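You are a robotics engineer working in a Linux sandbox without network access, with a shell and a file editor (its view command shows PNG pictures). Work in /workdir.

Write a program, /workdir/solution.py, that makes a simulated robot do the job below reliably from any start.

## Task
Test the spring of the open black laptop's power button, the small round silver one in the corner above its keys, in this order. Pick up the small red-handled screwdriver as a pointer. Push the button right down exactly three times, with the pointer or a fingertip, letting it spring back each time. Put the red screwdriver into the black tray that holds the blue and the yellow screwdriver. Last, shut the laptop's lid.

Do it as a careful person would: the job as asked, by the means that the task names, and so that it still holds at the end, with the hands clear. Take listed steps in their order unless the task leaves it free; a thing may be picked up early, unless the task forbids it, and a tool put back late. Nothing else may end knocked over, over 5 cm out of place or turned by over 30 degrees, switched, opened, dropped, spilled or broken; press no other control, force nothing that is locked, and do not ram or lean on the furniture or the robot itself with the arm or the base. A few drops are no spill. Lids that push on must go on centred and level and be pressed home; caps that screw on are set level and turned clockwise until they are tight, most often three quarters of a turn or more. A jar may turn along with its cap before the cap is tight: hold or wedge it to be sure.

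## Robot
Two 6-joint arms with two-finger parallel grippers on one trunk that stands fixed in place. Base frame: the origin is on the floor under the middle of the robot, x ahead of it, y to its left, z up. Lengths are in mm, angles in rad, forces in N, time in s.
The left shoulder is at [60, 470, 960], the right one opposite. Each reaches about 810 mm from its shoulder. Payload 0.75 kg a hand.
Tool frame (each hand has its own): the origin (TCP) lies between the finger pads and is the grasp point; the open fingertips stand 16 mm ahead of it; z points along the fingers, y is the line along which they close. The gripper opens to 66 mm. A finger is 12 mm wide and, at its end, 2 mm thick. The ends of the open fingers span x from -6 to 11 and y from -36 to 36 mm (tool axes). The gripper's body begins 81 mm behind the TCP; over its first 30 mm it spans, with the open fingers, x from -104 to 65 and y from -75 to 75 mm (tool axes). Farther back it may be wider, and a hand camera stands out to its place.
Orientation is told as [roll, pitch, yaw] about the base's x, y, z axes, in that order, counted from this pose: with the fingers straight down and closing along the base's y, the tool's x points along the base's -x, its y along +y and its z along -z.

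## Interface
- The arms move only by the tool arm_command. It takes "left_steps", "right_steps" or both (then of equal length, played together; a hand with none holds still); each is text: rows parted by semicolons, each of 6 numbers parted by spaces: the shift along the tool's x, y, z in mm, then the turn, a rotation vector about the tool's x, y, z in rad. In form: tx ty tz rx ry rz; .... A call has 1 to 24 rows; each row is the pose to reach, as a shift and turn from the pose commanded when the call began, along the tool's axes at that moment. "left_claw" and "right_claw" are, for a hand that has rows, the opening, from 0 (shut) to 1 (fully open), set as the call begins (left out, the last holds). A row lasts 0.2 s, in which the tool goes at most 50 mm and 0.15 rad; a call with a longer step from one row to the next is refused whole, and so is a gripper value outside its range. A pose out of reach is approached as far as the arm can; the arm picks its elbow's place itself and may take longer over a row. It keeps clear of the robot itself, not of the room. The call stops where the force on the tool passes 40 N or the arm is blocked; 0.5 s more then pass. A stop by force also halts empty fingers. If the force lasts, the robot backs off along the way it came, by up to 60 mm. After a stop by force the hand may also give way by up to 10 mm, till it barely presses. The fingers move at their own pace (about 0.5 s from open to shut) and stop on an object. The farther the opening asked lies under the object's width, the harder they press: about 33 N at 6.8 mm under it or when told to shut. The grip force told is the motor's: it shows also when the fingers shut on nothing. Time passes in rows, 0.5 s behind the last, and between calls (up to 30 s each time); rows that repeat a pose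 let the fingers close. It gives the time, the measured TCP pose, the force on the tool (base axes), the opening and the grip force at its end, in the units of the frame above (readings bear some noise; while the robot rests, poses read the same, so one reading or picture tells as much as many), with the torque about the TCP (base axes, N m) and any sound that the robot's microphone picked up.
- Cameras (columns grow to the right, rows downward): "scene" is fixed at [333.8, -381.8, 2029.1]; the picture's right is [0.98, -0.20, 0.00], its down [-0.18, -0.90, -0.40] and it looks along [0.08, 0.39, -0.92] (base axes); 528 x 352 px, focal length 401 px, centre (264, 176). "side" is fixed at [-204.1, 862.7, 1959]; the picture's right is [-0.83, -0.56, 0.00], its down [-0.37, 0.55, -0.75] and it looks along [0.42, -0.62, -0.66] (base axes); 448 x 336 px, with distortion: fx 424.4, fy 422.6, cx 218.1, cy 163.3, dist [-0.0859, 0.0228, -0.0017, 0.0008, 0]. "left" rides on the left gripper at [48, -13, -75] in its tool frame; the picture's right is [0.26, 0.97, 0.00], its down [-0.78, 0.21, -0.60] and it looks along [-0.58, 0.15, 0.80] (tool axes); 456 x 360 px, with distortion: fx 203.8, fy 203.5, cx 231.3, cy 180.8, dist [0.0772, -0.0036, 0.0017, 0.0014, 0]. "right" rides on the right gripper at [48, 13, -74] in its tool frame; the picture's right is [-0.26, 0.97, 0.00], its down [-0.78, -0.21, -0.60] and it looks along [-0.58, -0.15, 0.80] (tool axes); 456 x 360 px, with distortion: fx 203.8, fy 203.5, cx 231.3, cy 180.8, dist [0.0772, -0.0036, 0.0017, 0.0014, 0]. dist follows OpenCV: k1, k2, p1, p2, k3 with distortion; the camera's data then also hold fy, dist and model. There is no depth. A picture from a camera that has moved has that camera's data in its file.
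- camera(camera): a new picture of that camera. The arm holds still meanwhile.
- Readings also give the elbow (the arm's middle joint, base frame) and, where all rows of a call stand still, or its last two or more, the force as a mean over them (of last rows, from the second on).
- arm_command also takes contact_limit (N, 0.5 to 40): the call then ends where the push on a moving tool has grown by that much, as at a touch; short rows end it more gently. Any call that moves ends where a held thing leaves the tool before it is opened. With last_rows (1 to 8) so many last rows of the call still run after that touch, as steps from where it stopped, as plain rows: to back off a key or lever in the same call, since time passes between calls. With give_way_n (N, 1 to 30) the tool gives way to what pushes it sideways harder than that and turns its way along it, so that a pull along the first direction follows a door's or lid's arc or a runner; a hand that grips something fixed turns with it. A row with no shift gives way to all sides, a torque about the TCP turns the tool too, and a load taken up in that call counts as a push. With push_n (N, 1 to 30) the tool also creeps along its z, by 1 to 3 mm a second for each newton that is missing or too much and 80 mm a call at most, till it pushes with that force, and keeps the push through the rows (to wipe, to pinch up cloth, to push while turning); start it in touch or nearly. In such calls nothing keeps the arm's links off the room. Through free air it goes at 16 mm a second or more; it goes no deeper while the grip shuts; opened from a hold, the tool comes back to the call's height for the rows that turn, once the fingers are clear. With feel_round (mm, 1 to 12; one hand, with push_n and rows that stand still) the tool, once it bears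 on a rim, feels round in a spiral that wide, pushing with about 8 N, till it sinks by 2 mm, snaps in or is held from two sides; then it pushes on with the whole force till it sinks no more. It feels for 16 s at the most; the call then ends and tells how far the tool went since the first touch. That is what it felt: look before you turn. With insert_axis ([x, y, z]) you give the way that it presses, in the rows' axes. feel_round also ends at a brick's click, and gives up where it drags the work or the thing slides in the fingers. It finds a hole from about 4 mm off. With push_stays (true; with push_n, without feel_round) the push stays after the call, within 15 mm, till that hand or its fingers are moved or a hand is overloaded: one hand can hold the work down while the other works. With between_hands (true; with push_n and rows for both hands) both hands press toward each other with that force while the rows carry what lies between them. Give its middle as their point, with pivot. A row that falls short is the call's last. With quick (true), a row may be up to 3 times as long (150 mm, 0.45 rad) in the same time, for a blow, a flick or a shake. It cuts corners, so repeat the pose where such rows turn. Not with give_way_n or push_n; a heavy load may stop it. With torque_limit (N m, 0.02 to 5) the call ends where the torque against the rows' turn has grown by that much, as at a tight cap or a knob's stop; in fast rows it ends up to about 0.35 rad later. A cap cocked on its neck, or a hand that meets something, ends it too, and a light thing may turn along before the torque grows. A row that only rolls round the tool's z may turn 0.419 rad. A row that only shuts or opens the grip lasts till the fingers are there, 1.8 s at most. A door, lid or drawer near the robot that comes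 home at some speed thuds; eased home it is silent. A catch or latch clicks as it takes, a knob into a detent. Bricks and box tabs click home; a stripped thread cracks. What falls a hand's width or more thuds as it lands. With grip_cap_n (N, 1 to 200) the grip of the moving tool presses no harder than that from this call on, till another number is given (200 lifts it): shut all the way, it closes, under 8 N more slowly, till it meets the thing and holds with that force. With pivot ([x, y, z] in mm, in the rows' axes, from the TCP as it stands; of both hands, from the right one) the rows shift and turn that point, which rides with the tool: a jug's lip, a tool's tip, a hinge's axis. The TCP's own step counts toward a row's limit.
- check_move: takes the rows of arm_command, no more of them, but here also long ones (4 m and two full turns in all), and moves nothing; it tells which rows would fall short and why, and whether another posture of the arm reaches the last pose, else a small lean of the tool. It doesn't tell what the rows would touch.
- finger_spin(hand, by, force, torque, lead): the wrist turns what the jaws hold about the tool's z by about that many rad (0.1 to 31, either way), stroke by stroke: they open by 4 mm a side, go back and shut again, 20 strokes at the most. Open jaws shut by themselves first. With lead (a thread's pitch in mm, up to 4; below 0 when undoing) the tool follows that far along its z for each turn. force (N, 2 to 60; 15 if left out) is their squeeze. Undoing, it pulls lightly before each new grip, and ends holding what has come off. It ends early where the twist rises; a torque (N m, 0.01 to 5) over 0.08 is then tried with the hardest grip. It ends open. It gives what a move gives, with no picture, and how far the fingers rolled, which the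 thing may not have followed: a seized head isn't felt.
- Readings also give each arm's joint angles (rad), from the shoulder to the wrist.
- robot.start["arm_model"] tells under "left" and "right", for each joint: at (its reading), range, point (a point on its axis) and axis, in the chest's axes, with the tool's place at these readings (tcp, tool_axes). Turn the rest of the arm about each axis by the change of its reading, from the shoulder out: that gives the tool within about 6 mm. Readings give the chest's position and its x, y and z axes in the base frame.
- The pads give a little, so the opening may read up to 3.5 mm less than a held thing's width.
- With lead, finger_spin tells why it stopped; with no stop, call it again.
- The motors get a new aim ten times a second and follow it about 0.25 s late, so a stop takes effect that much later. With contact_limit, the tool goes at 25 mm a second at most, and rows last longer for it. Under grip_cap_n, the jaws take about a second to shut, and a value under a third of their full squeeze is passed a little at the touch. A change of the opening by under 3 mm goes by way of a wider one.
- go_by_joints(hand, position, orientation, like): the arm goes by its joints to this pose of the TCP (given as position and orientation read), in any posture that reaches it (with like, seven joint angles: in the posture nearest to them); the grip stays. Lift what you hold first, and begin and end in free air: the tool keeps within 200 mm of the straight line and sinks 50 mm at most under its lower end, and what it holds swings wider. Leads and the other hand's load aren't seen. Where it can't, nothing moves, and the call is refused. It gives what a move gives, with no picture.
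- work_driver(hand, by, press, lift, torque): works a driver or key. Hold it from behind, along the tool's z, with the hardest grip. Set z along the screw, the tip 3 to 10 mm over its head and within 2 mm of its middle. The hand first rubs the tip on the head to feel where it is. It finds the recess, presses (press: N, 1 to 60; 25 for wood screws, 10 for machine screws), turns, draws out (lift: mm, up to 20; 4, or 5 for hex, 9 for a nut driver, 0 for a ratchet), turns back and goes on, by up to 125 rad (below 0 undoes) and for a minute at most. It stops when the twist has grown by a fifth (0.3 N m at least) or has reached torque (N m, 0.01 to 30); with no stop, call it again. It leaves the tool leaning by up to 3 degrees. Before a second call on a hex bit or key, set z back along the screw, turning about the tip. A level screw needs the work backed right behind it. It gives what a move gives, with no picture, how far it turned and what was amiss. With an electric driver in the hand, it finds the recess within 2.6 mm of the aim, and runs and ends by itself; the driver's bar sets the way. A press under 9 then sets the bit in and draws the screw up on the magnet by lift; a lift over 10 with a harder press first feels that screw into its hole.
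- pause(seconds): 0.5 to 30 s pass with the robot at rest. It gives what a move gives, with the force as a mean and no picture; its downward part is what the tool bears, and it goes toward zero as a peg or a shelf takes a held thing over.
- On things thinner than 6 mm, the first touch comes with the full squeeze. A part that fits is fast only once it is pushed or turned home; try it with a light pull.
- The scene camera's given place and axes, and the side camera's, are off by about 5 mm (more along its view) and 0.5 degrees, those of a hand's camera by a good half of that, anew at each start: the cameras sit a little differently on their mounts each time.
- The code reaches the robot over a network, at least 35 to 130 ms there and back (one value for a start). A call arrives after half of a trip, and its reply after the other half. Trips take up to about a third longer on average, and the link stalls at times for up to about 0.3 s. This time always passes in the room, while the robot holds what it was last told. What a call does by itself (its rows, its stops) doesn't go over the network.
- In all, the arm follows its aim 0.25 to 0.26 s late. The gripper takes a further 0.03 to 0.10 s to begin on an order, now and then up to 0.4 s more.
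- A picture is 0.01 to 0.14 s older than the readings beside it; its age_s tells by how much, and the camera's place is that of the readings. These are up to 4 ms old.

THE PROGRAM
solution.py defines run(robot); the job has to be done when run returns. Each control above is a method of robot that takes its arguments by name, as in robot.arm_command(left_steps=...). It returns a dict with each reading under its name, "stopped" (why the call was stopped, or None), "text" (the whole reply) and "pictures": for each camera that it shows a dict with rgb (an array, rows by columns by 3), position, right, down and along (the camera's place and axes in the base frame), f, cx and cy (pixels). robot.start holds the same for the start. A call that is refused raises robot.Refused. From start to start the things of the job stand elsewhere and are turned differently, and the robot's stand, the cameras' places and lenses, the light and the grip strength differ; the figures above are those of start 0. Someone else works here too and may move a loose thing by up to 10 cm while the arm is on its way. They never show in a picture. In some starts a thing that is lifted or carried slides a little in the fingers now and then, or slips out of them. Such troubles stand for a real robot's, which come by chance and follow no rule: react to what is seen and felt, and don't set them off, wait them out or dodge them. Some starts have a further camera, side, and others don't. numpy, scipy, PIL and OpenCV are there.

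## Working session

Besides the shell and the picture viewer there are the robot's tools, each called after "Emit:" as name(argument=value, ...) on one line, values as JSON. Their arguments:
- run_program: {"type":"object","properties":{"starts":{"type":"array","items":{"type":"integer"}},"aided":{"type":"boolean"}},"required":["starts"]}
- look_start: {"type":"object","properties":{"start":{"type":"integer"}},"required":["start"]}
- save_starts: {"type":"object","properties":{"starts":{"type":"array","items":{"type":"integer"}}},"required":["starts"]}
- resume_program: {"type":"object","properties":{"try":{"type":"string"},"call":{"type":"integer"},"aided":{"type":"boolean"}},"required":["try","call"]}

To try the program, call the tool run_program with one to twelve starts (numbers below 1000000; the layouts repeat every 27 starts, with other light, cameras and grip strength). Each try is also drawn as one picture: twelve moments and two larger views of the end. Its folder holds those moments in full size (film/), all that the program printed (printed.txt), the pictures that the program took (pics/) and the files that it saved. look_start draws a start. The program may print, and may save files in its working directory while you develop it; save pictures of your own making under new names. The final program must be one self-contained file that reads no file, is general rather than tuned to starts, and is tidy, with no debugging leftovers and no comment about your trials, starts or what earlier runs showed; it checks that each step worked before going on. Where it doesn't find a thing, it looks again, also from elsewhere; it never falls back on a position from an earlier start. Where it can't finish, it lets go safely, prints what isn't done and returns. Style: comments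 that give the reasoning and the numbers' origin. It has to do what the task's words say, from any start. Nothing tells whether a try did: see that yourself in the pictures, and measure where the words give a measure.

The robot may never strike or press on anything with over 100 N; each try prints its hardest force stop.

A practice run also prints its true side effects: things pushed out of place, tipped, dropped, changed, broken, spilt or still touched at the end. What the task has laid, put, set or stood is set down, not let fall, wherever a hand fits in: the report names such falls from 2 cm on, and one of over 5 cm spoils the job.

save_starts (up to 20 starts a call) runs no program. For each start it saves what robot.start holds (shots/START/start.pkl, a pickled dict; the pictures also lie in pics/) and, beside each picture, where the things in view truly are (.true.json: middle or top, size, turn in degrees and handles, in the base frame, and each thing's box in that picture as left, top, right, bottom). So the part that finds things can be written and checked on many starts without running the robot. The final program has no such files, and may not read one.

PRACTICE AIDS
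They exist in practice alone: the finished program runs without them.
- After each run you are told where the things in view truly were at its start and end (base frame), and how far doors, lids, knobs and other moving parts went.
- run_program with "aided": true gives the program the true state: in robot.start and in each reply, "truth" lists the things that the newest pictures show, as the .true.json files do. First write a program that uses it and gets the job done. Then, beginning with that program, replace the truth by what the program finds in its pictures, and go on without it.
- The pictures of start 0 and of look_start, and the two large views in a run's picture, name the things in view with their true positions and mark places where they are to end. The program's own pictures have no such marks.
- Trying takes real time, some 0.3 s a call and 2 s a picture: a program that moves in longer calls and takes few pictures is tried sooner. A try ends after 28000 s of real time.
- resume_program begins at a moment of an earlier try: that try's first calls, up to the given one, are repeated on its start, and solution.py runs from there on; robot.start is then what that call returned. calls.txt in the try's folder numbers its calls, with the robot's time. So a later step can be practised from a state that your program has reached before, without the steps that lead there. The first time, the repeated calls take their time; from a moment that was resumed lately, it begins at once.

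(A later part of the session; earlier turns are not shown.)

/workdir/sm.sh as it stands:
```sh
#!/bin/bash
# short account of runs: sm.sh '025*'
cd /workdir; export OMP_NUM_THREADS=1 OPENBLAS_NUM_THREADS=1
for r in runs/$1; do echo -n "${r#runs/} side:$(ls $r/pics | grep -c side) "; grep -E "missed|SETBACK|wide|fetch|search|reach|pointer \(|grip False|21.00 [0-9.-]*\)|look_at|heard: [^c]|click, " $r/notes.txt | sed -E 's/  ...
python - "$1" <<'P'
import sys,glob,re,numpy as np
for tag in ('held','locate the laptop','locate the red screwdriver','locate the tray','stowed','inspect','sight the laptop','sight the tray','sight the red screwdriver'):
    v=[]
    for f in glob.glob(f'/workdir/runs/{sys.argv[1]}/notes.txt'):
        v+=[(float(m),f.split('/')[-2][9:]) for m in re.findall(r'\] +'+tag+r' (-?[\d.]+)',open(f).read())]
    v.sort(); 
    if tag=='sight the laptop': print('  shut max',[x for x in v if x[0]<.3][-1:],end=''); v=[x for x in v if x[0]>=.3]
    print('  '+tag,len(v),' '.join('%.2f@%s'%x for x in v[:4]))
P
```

Emit:
run_program(starts=[76,212,226,209,215,227], aided=true)

```text
start 76: the program ran to its end; ended at 215 s after 88 calls; force stops 0; side effects: none; picture: runs/028_start76/film.png
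truly, at the start (base frame, mm): precision screwdriver middle [539.0, -488.0, 887.0], turned -31.0 degrees; screwdriver tray top [376.0, -261.0, 884.0], turned -79.0 degrees; laptop lid middle [433.0, 50.0, 1017.0], turned to 85.3 degrees (shut 0.0, open 120.0); scrubbing brush middle [397.0, 550.0, 922.0], turned 0.0 degrees; precision screwdriver middle [381.0, -299.0, 891.0], turned -82.0 degrees; vice jaw middle [310.0, 740.0, 950.0], slid to 0.0 (shut 0.0, open 80.0); screwdriver tray middle [376.0, -261.0, 900.0], turned -82.0 degrees; vice screw bar middle [235.0, 740.0, 926.0], turned to 0.0 degrees (shut 0.0, open -200.0); precision screwdriver middle [374.0, -247.0, 891.0], turned -82.0 degrees; edge connector strip middle [398.0, 241.0, 881.0], turned -114.0 degrees; spray bottle trigger middle [545.0, 748.0, 1105.0], turned to -0.0 degrees (shut 0.0, open 20.0); memory board middle [489.0, 291.0, 881.0], turned 2.0 degrees; plastic offcut middle [461.0, -202.0, 922.0], turned -134.0 degrees; board fragment middle [600.0, -550.0, 884.0], turned -90.0 degrees; board fragment middle [567.0, -243.0, 896.0], turned 131.0 degrees; plastic offcut middle [603.0, 305.0, 891.0], turned -76.0 degrees
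truly, at the end (base frame, mm): precision screwdriver middle [380.0, -266.0, 891.0], turned 97.0 degrees; screwdriver tray top [376.0, -257.0, 884.0], turned -79.0 degrees; laptop lid middle [332.0, 41.0, 912.0], turned to -0.0 degrees (shut 0.0, open 120.0); scrubbing brush middle [397.0, 550.0, 922.0], turned 0.0 degrees; precision screwdriver middle [380.0, -292.0, 891.0], turned -82.0 degrees; vice jaw middle [310.0, 740.0, 950.0], slid to 0.0 (shut 0.0, open 80.0); screwdriver tray middle [376.0, -257.0, 900.0], turned -83.0 degrees; precision screwdriver middle [376.0, -254.0, 891.0], turned -82.0 degrees; vice screw bar middle [235.0, 740.0, 926.0], turned to 0.0 degrees (shut 0.0, open -200.0); edge connector strip middle [398.0, 241.0, 881.0], turned -114.0 degrees; memory board middle [489.0, 291.0, 881.0], turned 2.0 degrees; spray bottle trigger middle [545.0, 748.0, 1105.0], turned to -0.0 degrees (shut 0.0, open 20.0); plastic offcut middle [462.0, -199.0, 922.0], turned -135.0 degrees; board fragment middle [600.0, -550.0, 884.0], turned -90.0 degrees; plastic offcut middle [603.0, 305.0, 891.0], turned -76.0 degrees; board fragment middle [567.0, -243.0, 896.0], turned 131.0 degrees
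truly, parts that move: laptop lid turns from 0 (shut) to 120 (open) degrees: 85.3 at the start, -0 to 85.3 on the way, -0 at the end; vice jaw slides from 0 (shut) to 80 (open) mm: 0 at the start, 0 to 0 on the way, 0 at the end; vice screw bar turns from 0 (shut) to -200 (open) degrees: 0 at the start, 0 to 0 on the way, 0 at the end; spray bottle trigger turns from 0 (shut) to 20 (open) degrees: -0 at the start, -0 to -0 on the way, -0 at the end; disk eraser switch turns from -22 (shut) to 22 (open) degrees: -22 at the start, -22 to -22 on the way, -22 at the end; laptop power button slides from 0 (shut) to 1 (open) mm: -0 at the start, -0 to 1.1 on the way, -0 at the end
All done.

start 212: the program ran to its end; ended at 410 s after 155 calls; force stops 2, the hardest at 40 N; side effects: none; picture: runs/028_start212/film.png
truly, at the start (base frame, mm): precision screwdriver middle [495.0, -365.0, 887.0], turned 173.0 degrees; screwdriver tray top [437.0, -187.0, 884.0], turned 92.0 degrees; laptop lid middle [483.0, 100.0, 1017.0], turned to 85.3 degrees (shut 0.0, open 120.0); scrubbing brush middle [447.0, 600.0, 922.0], turned 0.0 degrees; plastic offcut middle [344.0, -233.0, 922.0], turned 37.0 degrees; vice jaw middle [360.0, 790.0, 950.0], slid to 0.0 (shut 0.0, open 80.0); memory board middle [539.0, 341.0, 881.0], turned 2.0 degrees; precision screwdriver middle [437.0, -201.0, 891.0], turned 89.0 degrees; vice screw bar middle [285.0, 790.0, 926.0], turned to 0.0 degrees (shut 0.0, open -200.0); screwdriver tray middle [437.0, -187.0, 900.0], turned 89.0 degrees; precision screwdriver middle [438.0, -149.0, 891.0], turned 89.0 degrees; coax socket middle [610.0, 338.0, 885.0], turned -38.0 degrees; coax socket middle [618.0, 319.0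, 885.0], turned -22.0 degrees; board fragment middle [650.0, -500.0, 884.0], turned -90.0 degrees; coax socket middle [639.0, 360.0, 885.0], turned -140.0 degrees
truly, at the end (base frame, mm): precision screwdriver middle [435.0, -211.0, 891.0], turned 89.0 degrees; screwdriver tray top [437.0, -186.0, 884.0], turned 92.0 degrees; laptop lid middle [381.0, 92.0, 912.0], turned to -0.0 degrees (shut 0.0, open 120.0); scrubbing brush middle [447.0, 600.0, 922.0], turned 0.0 degrees; plastic offcut middle [344.0, -232.0, 922.0], turned 38.0 degrees; memory board middle [539.0, 341.0, 881.0], turned 2.0 degrees; vice jaw middle [360.0, 790.0, 950.0], slid to 0.0 (shut 0.0, open 80.0); vice screw bar middle [285.0, 790.0, 926.0], turned to 0.0 degrees (shut 0.0, open -200.0); precision screwdriver middle [437.0, -181.0, 891.0], turned -89.0 degrees; screwdriver tray middle [437.0, -186.0, 900.0], turned 89.0 degrees; coax socket middle [610.0, 338.0, 885.0], turned -38.0 degrees; coax socket middle [618.0, 319.0, 885.0], turned -22.0 degrees; precision screwdriver middle [439.0, -138.0, 891.0], turned 89.0 degrees; coax socket middle [639.0, 360.0, 885.0], turned -140.0 degrees; board fragment middle [650.0, -500.0, 884.0], turned -90.0 degrees; plastic offcut middle [653.0, 355.0, 891.0], turned -76.0 degrees
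truly, parts that move: laptop lid turns from 0 (shut) to 120 (open) degrees: 85.3 at the start, -0 to 85.3 on the way, -0 at the end; vice jaw slides from 0 (shut) to 80 (open) mm: 0 at the start, 0 to 0 on the way, 0 at the end; vice screw bar turns from 0 (shut) to -200 (open) degrees: 0 at the start, 0 to 0 on the way, 0 at the end; disk eraser switch turns from -22 (shut) to 22 (open) degrees: -22 at the start, -22 to -22 on the way, -22 at the end; erase button slides from 0 (shut) to 3 (open) mm: -0 at the start, -0 to -0 on the way, -0 at the end; laptop power button slides from 0 (shut) to 1 (open) mm: -0 at the start, -0 to 1.1 on the way, -0 at the end
All done.

start 226: the program ran to its end; ended at 233 s after 94 calls; force stops 0; side effects: none; picture: runs/028_start226/film.png
truly, at the start (base frame, mm): precision screwdriver middle [459.0, -247.0, 887.0], turned 17.0 degrees; screwdriver tray top [532.0, -91.0, 884.0], turned -90.0 degrees; laptop lid middle [533.0, 200.0, 1017.0], turned to 85.3 degrees (shut 0.0, open 120.0); edge connector strip middle [498.0, 391.0, 881.0], turned -114.0 degrees; scrubbing brush middle [497.0, 700.0, 922.0], turned 0.0 degrees; memory board middle [589.0, 441.0, 881.0], turned 2.0 degrees; laptop middle [434.0, 193.0, 894.0], turned -86.0 degrees; coax socket middle [638.0, 420.0, 885.0], turned -76.0 degrees
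truly, at the end (base frame, mm): precision screwdriver middle [528.0, -102.0, 891.0], turned 86.0 degrees; screwdriver tray top [532.0, -91.0, 884.0], turned -90.0 degrees; laptop lid middle [432.0, 192.0, 912.0], turned to -0.0 degrees (shut 0.0, open 120.0); edge connector strip middle [498.0, 391.0, 881.0], turned -114.0 degrees; scrubbing brush middle [497.0, 700.0, 922.0], turned 0.0 degrees; memory board middle [589.0, 441.0, 881.0], turned 2.0 degrees; laptop middle [434.0, 192.0, 894.0], turned -87.0 degrees; coax socket middle [638.0, 420.0, 885.0], turned -76.0 degrees; coax socket middle [653.0, 399.0, 885.0], turned -76.0 degrees; coax socket middle [660.0, 438.0, 885.0], turned -38.0 degrees; coax socket middle [668.0, 419.0, 885.0], turned -22.0 degrees; coax socket middle [689.0, 460.0, 885.0], turned -140.0 degrees
truly, parts that move: laptop lid turns from 0 (shut) to 120 (open) degrees: 85.3 at the start, -0 to 85.3 on the way, -0 at the end; laptop power button slides from 0 (shut) to 1 (open) mm: -0 at the start, -0 to 1.1 on the way, -0 at the end
All done.

start 209: the program ran to its end; ended at 207 s after 86 calls; force stops 0; side effects: none; picture: runs/028_start209/film.png
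truly, at the start (base frame, mm): precision screwdriver middle [546.0, -345.0, 887.0], turned -113.0 degrees; screwdriver tray top [520.0, -213.0, 884.0], turned -71.0 degrees; laptop lid middle [533.0, 100.0, 1017.0], turned to 85.3 degrees (shut 0.0, open 120.0); scrubbing brush middle [497.0, 600.0, 922.0], turned 0.0 degrees; vice screw bar middle [335.0, 790.0, 926.0], turned to 0.0 degrees (shut 0.0, open -200.0); vice jaw middle [410.0, 790.0, 950.0], slid to 0.0 (shut 0.0, open 80.0); memory board middle [589.0, 341.0, 881.0], turned 2.0 degrees; screwdriver tray middle [520.0, -213.0, 900.0], turned -75.0 degrees; precision screwdriver middle [530.0, -250.0, 891.0], turned -74.0 degrees
truly, at the end (base frame, mm): precision screwdriver middle [521.0, -225.0, 891.0], turned 106.0 degrees; screwdriver tray top [520.0, -213.0, 884.0], turned -71.0 degrees; laptop lid middle [432.0, 91.0, 912.0], turned to -0.0 degrees (shut 0.0, open 120.0); scrubbing brush middle [497.0, 600.0, 922.0], turned 0.0 degrees; vice screw bar middle [335.0, 790.0, 926.0], turned to 0.0 degrees (shut 0.0, open -200.0); vice jaw middle [410.0, 790.0, 950.0], slid to 0.0 (shut 0.0, open 80.0); memory board middle [589.0, 341.0, 881.0], turned 2.0 degrees; screwdriver tray middle [520.0, -213.0, 900.0], turned -75.0 degrees; precision screwdriver middle [530.0, -250.0, 891.0], turned -75.0 degrees; precision screwdriver middle [516.0, -199.0, 891.0], turned -75.0 degrees; coax socket middle [660.0, 338.0, 885.0], turned -38.0 degrees
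truly, parts that move: laptop lid turns from 0 (shut) to 120 (open) degrees: 85.3 at the start, -0 to 85.3 on the way, -0 at the end; vice screw bar turns from 0 (shut) to -200 (open) degrees: 0 at the start, 0 to 0 on the way, 0 at the end; vice jaw slides from 0 (shut) to 80 (open) mm: 0 at the start, 0 to 0 on the way, 0 at the end; laptop power button slides from 0 (shut) to 1 (open) mm: -0 at the start, -0 to 1.1 on the way, -0 at the end; disk eraser switch turns from -22 (shut) to 22 (open) degrees: -22 at the start, -22 to -22 on the way, -22 at the end
All done.

start 215: the program ran to its end; ended at 205 s after 84 calls; force stops 0; side effects: none; picture: runs/028_start215/film.png
truly, at the start (base frame, mm): precision screwdriver middle [383.0, -409.0, 887.0], turned -169.0 degrees; screwdriver tray top [442.0, -205.0, 884.0], turned -87.0 degrees; laptop lid middle [433.0, 100.0, 1017.0], turned to 85.3 degrees (shut 0.0, open 120.0); scrubbing brush middle [397.0, 600.0, 922.0], turned 0.0 degrees; edge connector strip middle [398.0, 291.0, 881.0], turned -114.0 degrees; memory board middle [489.0, 341.0, 881.0], turned 2.0 degrees; vice jaw middle [310.0, 790.0, 950.0], slid to 0.0 (shut 0.0, open 80.0); coax socket middle [538.0, 320.0, 885.0], turned -76.0 degrees; precision screwdriver middle [442.0, -243.0, 891.0], turned -90.0 degrees; coax socket middle [560.0, 338.0, 885.0], turned -38.0 degrees; vice screw bar middle [235.0, 790.0, 926.0], turned to 0.0 degrees (shut 0.0, open -200.0); screwdriver tray middle [442.0, -205.0, 900.0], turned -90.0 degrees; coax socket middle [553.0, 299.0, 885.0], turned -76.0 degrees; coax socket middle [568.0, 319.0, 885.0], turned -22.0 degrees; board fragment middle [600.0, -500.0, 884.0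], turned -90.0 degrees; coax socket middle [589.0, 360.0, 885.0], turned -140.0 degrees
truly, at the end (base frame, mm): precision screwdriver middle [439.0, -218.0, 891.0], turned -90.0 degrees; screwdriver tray top [442.0, -208.0, 884.0], turned -87.0 degrees; laptop lid middle [332.0, 91.0, 912.0], turned to -0.0 degrees (shut 0.0, open 120.0); scrubbing brush middle [397.0, 600.0, 922.0], turned 0.0 degrees; edge connector strip middle [398.0, 291.0, 881.0], turned -114.0 degrees; memory board middle [489.0, 341.0, 881.0], turned 2.0 degrees; coax socket middle [538.0, 320.0, 885.0], turned -76.0 degrees; vice jaw middle [310.0, 790.0, 950.0], slid to 0.0 (shut 0.0, open 80.0); coax socket middle [560.0, 338.0, 885.0], turned -38.0 degrees; precision screwdriver middle [441.0, -239.0, 891.0], turned -91.0 degrees; screwdriver tray middle [442.0, -208.0, 900.0], turned -91.0 degrees; coax socket middle [553.0, 299.0, 885.0], turned -76.0 degrees; coax socket middle [568.0, 319.0, 885.0], turned -22.0 degrees; coax socket middle [589.0, 360.0, 885.0], turned -140.0 degrees; vice screw bar middle [235.0, 790.0, 926.0], turned to 0.0 degrees (shut 0.0, open -200.0); board fragment middle [600.0, -500.0, 884.0], turned -90.0 degrees
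truly, parts that move: laptop lid turns from 0 (shut) to 120 (open) degrees: 85.3 at the start, -0 to 85.3 on the way, -0 at the end; vice jaw slides from 0 (shut) to 80 (open) mm: 0 at the start, 0 to 0 on the way, 0 at the end; vice screw bar turns from 0 (shut) to -200 (open) degrees: 0 at the start, 0 to 0 on the way, 0 at the end; laptop power button slides from 0 (shut) to 1 (open) mm: -0 at the start, -0 to 1.1 on the way, -0 at the end; spray bottle trigger turns from 0 (shut) to 20 (open) degrees: -0 at the start, -0 to -0 on the way, -0 at the end; disk eraser switch turns from -22 (shut) to 22 (open) degrees: -22 at the start, -22 to -22 on the way, -22 at the end
All done.

start 227: the program ran to its end; ended at 195 s after 82 calls; force stops 0; side effects: none; picture: runs/028_start227/film.png
truly, at the start (base frame, mm): precision screwdriver middle [483.0, -377.0, 887.0], turned 97.0 degrees; screwdriver tray top [532.0, -241.0, 884.0], turned -90.0 degrees; laptop lid middle [533.0, 50.0, 1017.0], turned to 85.3 degrees (shut 0.0, open 120.0); scrubbing brush middle [497.0, 550.0, 922.0], turned 0.0 degrees; vice screw bar middle [335.0, 740.0, 926.0], turned to 0.0 degrees (shut 0.0, open -200.0); vice jaw middle [410.0, 740.0, 950.0], slid to 0.0 (shut 0.0, open 80.0); precision screwdriver middle [530.0, -279.0, 891.0], turned -93.0 degrees; screwdriver tray middle [532.0, -241.0, 900.0], turned -93.0 degrees; memory board middle [589.0, 291.0, 881.0], turned 2.0 degrees; precision screwdriver middle [533.0, -227.0, 891.0], turned -93.0 degrees; spray bottle trigger middle [645.0, 748.0, 1105.0], turned to -0.0 degrees (shut 0.0, open 20.0)
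truly, at the end (base frame, mm): precision screwdriver middle [530.0, -247.0, 891.0], turned 85.0 degrees; screwdriver tray top [532.0, -237.0, 884.0], turned -91.0 degrees; laptop lid middle [431.0, 42.0, 912.0], turned to -0.0 degrees (shut 0.0, open 120.0); scrubbing brush middle [497.0, 550.0, 922.0], turned 0.0 degrees; vice screw bar middle [335.0, 740.0, 926.0], turned to 0.0 degrees (shut 0.0, open -200.0); vice jaw middle [410.0, 740.0, 950.0], slid to 0.0 (shut 0.0, open 80.0); precision screwdriver middle [529.0, -279.0, 891.0], turned -94.0 degrees; screwdriver tray middle [532.0, -237.0, 900.0], turned -94.0 degrees; memory board middle [589.0, 291.0, 881.0], turned 2.0 degrees; precision screwdriver middle [534.0, -212.0, 891.0], turned 87.0 degrees; spray bottle trigger middle [645.0, 748.0, 1105.0], turned to -0.0 degrees (shut 0.0, open 20.0); antenna lead middle [462.0, -142.0, 868.0]
truly, parts that move: laptop lid turns from 0 (shut) to 120 (open) degrees: 85.3 at the start, -0 to 85.3 on the way, -0 at the end; vice screw bar turns from 0 (shut) to -200 (open) degrees: 0 at the start, 0 to 0 on the way, 0 at the end; vice jaw slides from 0 (shut) to 80 (open) mm: 0 at the start, 0 to 0 on the way, 0 at the end; spray bottle trigger turns from 0 (shut) to 20 (open) degrees: -0 at the start, -0 to -0 on the way, -0 at the end; laptop power button slides from 0 (shut) to 1 (open) mm: -0 at the start, -0 to 1.1 on the way, -0 at the end
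All done.
```

```bash
cd /workdir; export OMP_NUM_THREADS=1 OPENBLAS_NUM_THREADS=1; ./sm.sh '028*'; cut -c1-230 runs/028_start212/notes.txt | grep -v stroke | head -150
```

```text
028_start209 side:2 [65] look_at [ 523.4 -214.7 879.7] 300 75 0; [26] pointer (61 25 -40 13.11)
028_start212 side:2 [10] look_at [360. 20. 880.] 460 75 -25; [16] look_at [ 428.2 -185.5 880. ] 300 75 0; [19] look_at [675.5 293.3 886.3] 560 45 -25; [21] look_at [ 360. -260. 880.] 460 75 0; [28] wide fit 0.12 0.65; [31] look_at [ 426.8 -405.6 881.6] 300 75 0; [50] look_at [ 425. -401.1 882.5] 300 75 0; [69] look_at [ 422.9 -401.4 882.5] 300 75 0; [125] look_at [ 430. -191.9 876.3] 300 75 0; [147] !! None ['heard: thud']; [89] pointer (64 28 -35 10.23)
028_start215 side:2 [60] look_at [ 441.3 -206.1 880.1] 300 75 0; [24] pointer (64 25 -35 10.88)
028_start226 side:2 [8] look_at [ 360. -260. 880.] 460 75 0; [73] look_at [520.4 -83.6 887.5] 300 75 0; [34] pointer (61 28 -50 10.16)
028_start227 side:2 [23] pointer (55 31 -35 9.70)
028_start76 side:2 [66] look_at [ 381.4 -261.4 874.9] 300 75 0; [28] pointer (61 28 -25 10.09)
  held 78 0.48@215 0.48@215 0.48@215 0.48@226
  locate the laptop 47 0.32@226 0.36@226 0.37@226 0.38@226
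  locate the red screwdriver 27 0.55@209 0.57@215 0.59@209 0.59@76
  locate the tray 32 0.10@226 0.18@226 0.34@212 0.35@212
  stowed 6 0.52@226 0.62@227 0.64@209 0.65@215
  inspect 12 0.46@226 0.48@226 0.52@227 0.53@209
  shut max [(0.24, '212')]  sight the laptop 32 0.33@212 0.34@212 0.35@212 0.35@212
  sight the tray 8 0.43@76 0.47@226 0.48@226 0.49@215
  sight the red screwdriver 20 0.00@209 0.17@212 0.18@212 0.25@212
[1] sight the laptop 0.38 0.95 fixed [472.1 -22.3 905. ] 3.33
[2] sight the laptop 0 0.15 hand [472.1 -22.3 905. ] 3.33
[2] look_at [ 360. -260.  880.] 460 75 0
[2] travel right 2 1.59 [ 305.5 -446.3 1211.8]
[4] sight the laptop 0.23 0.58 hand [448.8 -69.2 905. ] 4.54
[5] sight the laptop 0.38 0.95 fixed [472.2 -22.  905. ] 3.37
[6] sight the laptop 0.24 0.74 hand [436.9 -60.3 905. ] 5.44
[6] look_at [ 570. -450.  880.] 460 75 0
[6] travel right 2 -18.40 [ 423.4 -577.2 1211.8]
[8] sight the laptop 0.15 0.36 hand [ 658.4 -406.4  905. ] -22.06
[9] sight the laptop 0.38 0.94 fixed [472.7 -21.7 905. ] 3.50
[10] sight the laptop 0 0.14 hand [472.7 -21.7 905. ] 3.50
[10] look_at [360.  20. 880.] 460 75 -25
[10] travel right 2 -25.46 [ 300.7 -164.8 1211.8]
[12] sight the laptop 0.35 0.87 hand [470.5 -37.6 905. ] 6.65
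[13] sight the laptop 0.36 0.96 hand [493.5 -24.1 905. ] 7.28
[14] sight the laptop 0.38 0.95 fixed [472.8 -21.6 905. ] 3.50
[15] sight the laptop 0.35 1.03 hand [493.2 -24.7 905. ] 7.28
[16] sight the tray 0.50 1.05 fixed [ 428.2 -185.5  880. ] 0.12
[16] look_at [ 428.2 -185.5  880. ] 300 75 0
[16] travel right 2 -31.35 [ 419.2 -298.2 1075.8]
[18] inspect 0.54 [ 428.8 -208.6  883.7]
[18] lanes [np.float64(-3.0), np.float64(42.0)]
[19] sight the red screwdriver 0.40 0.76 fixed [679.8 248.5 886.3] 95.47
[19] look_at [675.5 293.3 886.3] 560 45 -25
[19] travel right 3 -30.36 [ 397.7   -4.3 1147.9]
[21] sight the red screwdriver 0.25 0.49 hand [567.9 395.2 886.3] -110.93
[21] look_at [ 360. -260.  880.] 460 75 0
[21] travel right 3 -24.44 [ 305.5 -446.3 1211.8]
[24] sight the red screwdriver 0.69 1.34 hand [ 482.8 -453.6  886.3] 86.04
[24]    grip True (35.00 0 0 0 30.00 26.00)
[24] travel right 2 -22.49 [ 485.2 -418.7  996. ]
[25] homing 100 t=129 at [ 486.2 -422.2  992.5] err [ 1.  -3.5 -3.5] ang 0.4 qerr [-8  9  0  0 -2 -6] bias [-3  8 -7  1 -1  2] F [-4.6, -1.1, 1.9] gap 66.0
[26]    locate the red screwdriver 0.71 [ 485.6 -443.4  883.3] [-1.5  1.9 86.8]
[26]    locate the tray 0.44 [ 412.9 -212.8  883.6] [0.7 0.8 5.6]
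[26]    grip True (35.00 0 0 0 30.00 21.25)
[26]    off 13.77
[27] homing 30 t=132 at [ 487.4 -409.5  920.2] err [-0.1 -1.  -1. ] ang 0.4 qerr [-2  2  0  0  0  4] bias [-2  7 -7  1 -1  0] F [1.6, -1.6, 6.0] gap 29.9
[28]    wide fit 0.12 0.65
[28]    locate the red screwdriver 0.65 [ 446.  -446.2  884.7] [ -3.5   3.1 115.3]
[28]    grip True (35.00 0 0 0 30.00 21.35)
[28]    off 76.50
[31] sight the red screwdriver 0.35 0.87 fixed [ 390.4 -312.3  886.3] -74.13
[31] look_at [ 426.8 -405.6  881.6] 300 75 0
[31] travel right 2 -77.84 [ 366.4 -501.2 1077.5]
[34] sight the red screwdriver 0.74 1.63 hand [ 442.8 -451.4  886.3] 115.22
[34]    grip True (35.00 0 0 0 30.00 26.00)
[34] travel right 2 -87.65 [ 427.9 -419.7  996. ]
[36] homing 100 t=152 at [ 428.2 -419.4  994.5] err [ 0.3  0.3 -1.5] ang 0.5 qerr [ 2  7 -4 -2  3 -3] bias [-1 10 -5 -3 -3  3] F [-7.6, -3.5, -0.3] gap 66.0
[37]    locate the red screwdriver 0.72 [ 443.1 -446.7  884.1] [ -2.1   1.2 114.5]
[37]    locate the tray 0.35 [ 431.2 -205.5  884.3] [ 0.9 -2.3  0.8]
[37]    grip True (35.00 0 0 0 30.00 22.17)
[37]    off 5.07
[38] homing 30 t=156 at [ 428.2 -414.4  919.8] err [-0.4  0.4 -2.4] ang 0.5 qerr [-1  2  5  5 -8  3] bias [-1  9 -7 -3  0  2] F [2.4, -0.4, 6.9] gap 29.9
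[39]    locate the red screwdriver 0.68 [ 443.8 -442.2  884. ] [ -2.2   1.6 114.9]
[39]    grip True (35.00 0 0 0 30.00 21.87)
[39]    off 4.44
[40] homing 12 t=158 at [ 428.5 -411.   902.5] err [-0.6 -0.5 -1.4] ang 0.5 qerr [ 2  3  0 -5  1  8] bias [-1  8 -7 -1  0  2] F [2.8, -1.4, 6.4] gap 29.9
[41]    locate the red screwdriver 0.63 [ 444.  -441.9  884.6] [ -2.7   1.7 115. ]
[41]    grip True (35.00 0 0 0 30.00 22.23)
[41]    off 1.51
[44] down t=163 at [ 429.9 -409.5  896.7] err [0.7 0.7 4.5] ang 0.3 qerr [ 1 -6 -9  3 10  2] bias [-1  7 -6 -2  1 -1] F [-4.1, -1.4, 15.2] gap 30.3
[45]    !! stopped in row 1 (right hand): the force on the tool passed its limit at 40 N (the readings are from after the stop); the commanded pose is now the measured one []
[45] shut t=163 at [ 428.1 -410.6  896.6] err [-1.1 -0.4  4.4] ang 0.9 qerr [-1 -7 -7  3 17 11] bias [-1  7 -6 -2  1 -1] F [-1.4, -0.9, 1.1] gap 23.8
[50] sight the red screwdriver 0.17 0.33 fixed [ 532.1 -213.   886.3] -135.18
[50] look_at [ 425.  -401.1  882.5] 300 75 0
[50] travel right 2 -58.53 [ 365.8 -497.5 1078.4]
[53] sight the red screwdriver 0.73 1.61 hand [ 439.7 -452.6  886.3] 114.10
[53]    grip True (35.00 0 0 0 30.00 26.00)
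[53] travel right 2 -87.69 [ 425.4 -420.7  996. ]
[55] homing 100 t=187 at [ 424.3 -421.9  995.1] err [-1.1 -1.2 -0.9] ang 0.5 qerr [ 0  1  2 -7  3  2] bias [ 2 15 -9 -4 -2  4] F [-12.5, -2.4, -2.6] gap 66.0
[56]    locate the red screwdriver 0.70 [ 439.7 -447.5  883.5] [ -1.9   0.8 113.3]
[56]    locate the tray 0.34 [ 430.9 -205.7  884.8] [ 0.8 -2.8  0.3]
[56]    grip True (35.00 0 0 0 30.00 21.86)
[56]    off 7.22
[57] homing 30 t=191 at [ 427.  -413.8  920.9] err [ 1.1  1.5 -1. ] ang 0.2 qerr [ 4  5 -4 -2 -3  0] bias [ 0 13 -7 -3 -1  4] F [2.7, -0.6, 6.1] gap 29.9
[58]    locate the red screwdriver 0.67 [ 440.5 -443.3  883.3] [ -2.1   1.2 113.7]
[58]    grip True (35.00 0 0 0 30.00 21.39)
[58]    off 2.59
[59] homing 12 t=193 at [ 426.4 -410.6  902.6] err [-0.1  0.7 -0.8] ang 0.2 qerr [ 3  2  2 -2 -3  5] bias [-1 13 -8 -3  0  4] F [3.0, -0.4, 6.3] gap 29.9
[60]    locate the red screwdriver 0.64 [ 440.9 -442.6  884.6] [ -2.3   2.3 113.6]
[60]    grip True (35.00 0 0 0 30.00 22.17)
[60]    off 0.87
[63] down t=198 at [ 427.4 -410.7  896.7] err [ 0.5 -0.1  4.5] ang 0.4 qerr [-3 -6 -8  7 13 -6] bias [-1 12 -8 -3  1  4] F [-8.6, -1.1, 16.6] gap 30.3
[64]    !! stopped in row 1 (right hand): the force on the tool passed its limit at 40 N (the readings are from after the stop); the commanded pose is now the measured one []
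[64] shut t=199 at [ 427.4 -410.6  896.8] err [0.5 0.  4.6] ang 0.7 qerr [-5 -6 -8  9 13 -1] bias [-1 12 -8 -3  1  4] F [4.8, 0.7, 2.1] gap 21.8
[69] sight the red screwdriver 0.18 0.35 fixed [ 532.7 -209.3  886.3] -137.38
[69] look_at [ 422.9 -401.4  882.5] 300 75 0
[69] travel right 2 -56.81 [ 363.7 -497.8 1078.3]
[72] sight the red screwdriver 0.72 1.59 hand [ 435.7 -455.1  886.3] 111.77
[72]    grip True (35.00 0 0 0 30.00 26.00)
[72] travel right 2 -87.70 [ 422.7 -422.6  996. ]
[74] homing 100 t=223 at [ 420.9 -424.3  993.8] err [-1.8 -1.7 -2.2] ang 0.6 qerr [-1  3  6 -7  3  1] bias [  0  16 -10  -3  -4   6] F [-12.6, -3.3, -3.0] gap 66.0
[75]    locate the red screwdriver 0.71 [ 439.6 -447.4  883.6] [ -2.3   0.7 111.6]
[75]    locate the tray 0.36 [ 431.4 -208.8  885.7] [ 0.1 -2.4  0.2]
[75]    grip True (35.00 0 0 0 30.00 21.73)
[75]    off 11.21
[76] homing 30 t=227 at [ 426.7 -414.3  920.9] err [-0.   0.6 -0.8] ang 0.4 qerr [ 1  4 -1  0  0  7] bias [ 0 14 -9 -3 -4  3] F [2.0, -0.7, 5.9] gap 29.9
[77]    locate the red screwdriver 0.68 [ 440.9 -443.4  883.8] [ -2.3   1.1 112.3]
[77]    grip True (35.00 0 0 0 30.00 21.86)
[77]    off 3.79
[78] homing 12 t=229 at [ 427.5 -410.6  902.7] err [-0.1  0.5 -1.2] ang 0.2 qerr [ 2  4 -2  0 -1  0] bias [-1 13 -9 -3 -4  3] F [2.2, 0.4, 6.7] gap 29.9
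[79]    locate the red screwdriver 0.65 [ 441.4 -442.7  884.6] [ -2.4   1.6 112.3]
[79]    grip True (35.00 0 0 0 30.00 22.34)
[79]    off 0.94
[82] down t=234 at [ 428.4 -410.9  896.6] err [ 0.3 -0.5  4.3] ang 0.6 qerr [-1 -7 -7  0  9  8] bias [ -1  13 -10  -3  -2   3] F [-9.1, -1.0, 16.3] gap 30.3
[83] shut t=235 at [ 425.7 -411.8  896.5] err [-2.4 -1.4  4.2] ang 1.0 qerr [-1 -7 -5 -2 21 11] bias [ -1  13 -10  -3  -2   3] F [-11.3, -1.3, 21.0] gap 11.9
[85]    held 0.65 [33.9  1.4 12.8] [0.2 2.3] [65. 65.]
[86] sight the laptop 0.38 1.14 fixed [472.8 -21.6 905. ] 3.50
[86] pointer (64 25 -30 9.74)
[86] travel right 3 5.26 [ 422.2 -111.3  999.8]
[88] homing 110 t=247 at [ 422.2 -112.   995.3] err [-0.  -0.7 -4.5] ang 0.7 qerr [ 1  6  0 -9 -9  3] bias [ -1  11 -10   0   2   2] F [3.1, -0.3, 4.6] gap 11.9
[89]    held 0.63 [34.9  1.7 11.6] [0.1 4.3] [63. 64. 64.]
[89]    locate the laptop 0.51 [469.8  -9.9 906.7] [-2.3 -3.8  6.9]
[89]    cap [ -45.2 -104.5   50.1]
[89]    off 16.49
[89] pointer (64 28 -35 10.23)
[90] homing 90 t=252 at [422.6 -77.2 992.4] err [-0.6 -1.2 -3.8] ang 0.5 qerr [ 1  3  5 -5 -5  2] bias [ -2  10 -11   2   4   1] F [-10.1, -9.0, 0.1] gap 11.9
[91]    held 0.64 [34.7  1.5 11.4] [0.1 4.4] [64. 64. 64.]
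[91]    locate the laptop 0.61 [472.1  -7.2 905.4] [-2.1 -3.6  7.5]
[91]    cap [-39.8 -75.   52.4]
[91]    off 5.45
[92] homing 50 t=256 at [439.8 -42.1 972.8] err [ 0.8 -0.7 -2.7] ang 0.6 qerr [  0   4   0   2  -5 -11] bias [ -2   8 -11   1   6   6] F [-8.9, -7.9, 1.9] gap 11.9
[93]    held 0.63 [34.7  1.7 11.4] [-0.   4.4] [63. 63. 63.]
[93]    locate the laptop 0.59 [473.1  -6.3 905.2] [-1.9 -3.6  7.7]
[93]    cap [-20.5 -42.   33.1]
[93]    off 1.91
[94] homing 20 t=260 at [449.2 -16.6 959.2] err [-0.4 -0.6 -1.9] ang 0.6 qerr [  2   1   1 -15  -6  19] bias [ -3   8 -12   7   9  -2] F [-9.5, -12.0, 1.4] gap 11.9
[95]    held 0.59 [34.8  1.9 11.3] [-0.   4.5] [59. 60. 60.]
[95]    locate the laptop 0.55 [473.4  -6.6 905.5] [-1.9 -3.6  7.7]
[95]    cap [ -9.5 -16.9  19.1]
[95]    off 1.49
[96] homing 0 t=263 at [455.6  -0.9 950.5] err [-0.7 -1.4 -1.6] ang 0.3 qerr [-1 -1  4 -9  3  7] bias [ -2   8 -13  11   7  -5] F [-11.3, -12.2, 1.8] gap 11.9
[97]    held 0.56 [34.7  2.  11.2] [-0.   4.6] [56. 57. 57.]
[97]    locate the laptop 0.54 [473.1  -8.2 905.7] [-1.8 -3.6  7.4]
[97]    cap [-1.2 -0.5 10.3]
[97]    off 0.94
[98]    !! None ['heard: click']
[98] pressed 1 [-1.5  0.8  0.7]
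[99] lifted 1 [-0.2  0.6 12. ]
[99] homing 0 t=268 at [456.2   0.3 952.1] err [ 0.2  1.3 -0. ] ang 0.0 qerr [  2   5  -8 -11  -2  12] bias [ -2   8 -13  11   7  -5] F [8.2, 6.8, -6.8] gap 11.9
[100]    held 0.57 [34.8  1.6 11. ] [0.1 4.8] [57. 57. 57.]
[100]    locate the laptop 0.55 [473.5  -8.9 906. ] [-1.9 -3.7  7.3]
[100]    cap [-0.1  1.  12. ]
[100]    off 1.78
[101]    !! None ['heard: click']
[101] pressed 2 [-0.9  2.7  0.1]
[103] lifted 2 [ 1.2  2.8 15.4]
[104] homing 0 t=277 at [455.1  -0.  951.2] err [-0.9  1.6 -0.9] ang 0.2 qerr [  4   4  -5 -10  -1  10] bias [ -4   7 -11  15   7  -9] F [10.8, 11.5, -4.6] gap 11.9
[105]    held 0.55 [34.3  1.6  9.9] [0.2 6.6] [55. 55. 55.]
```

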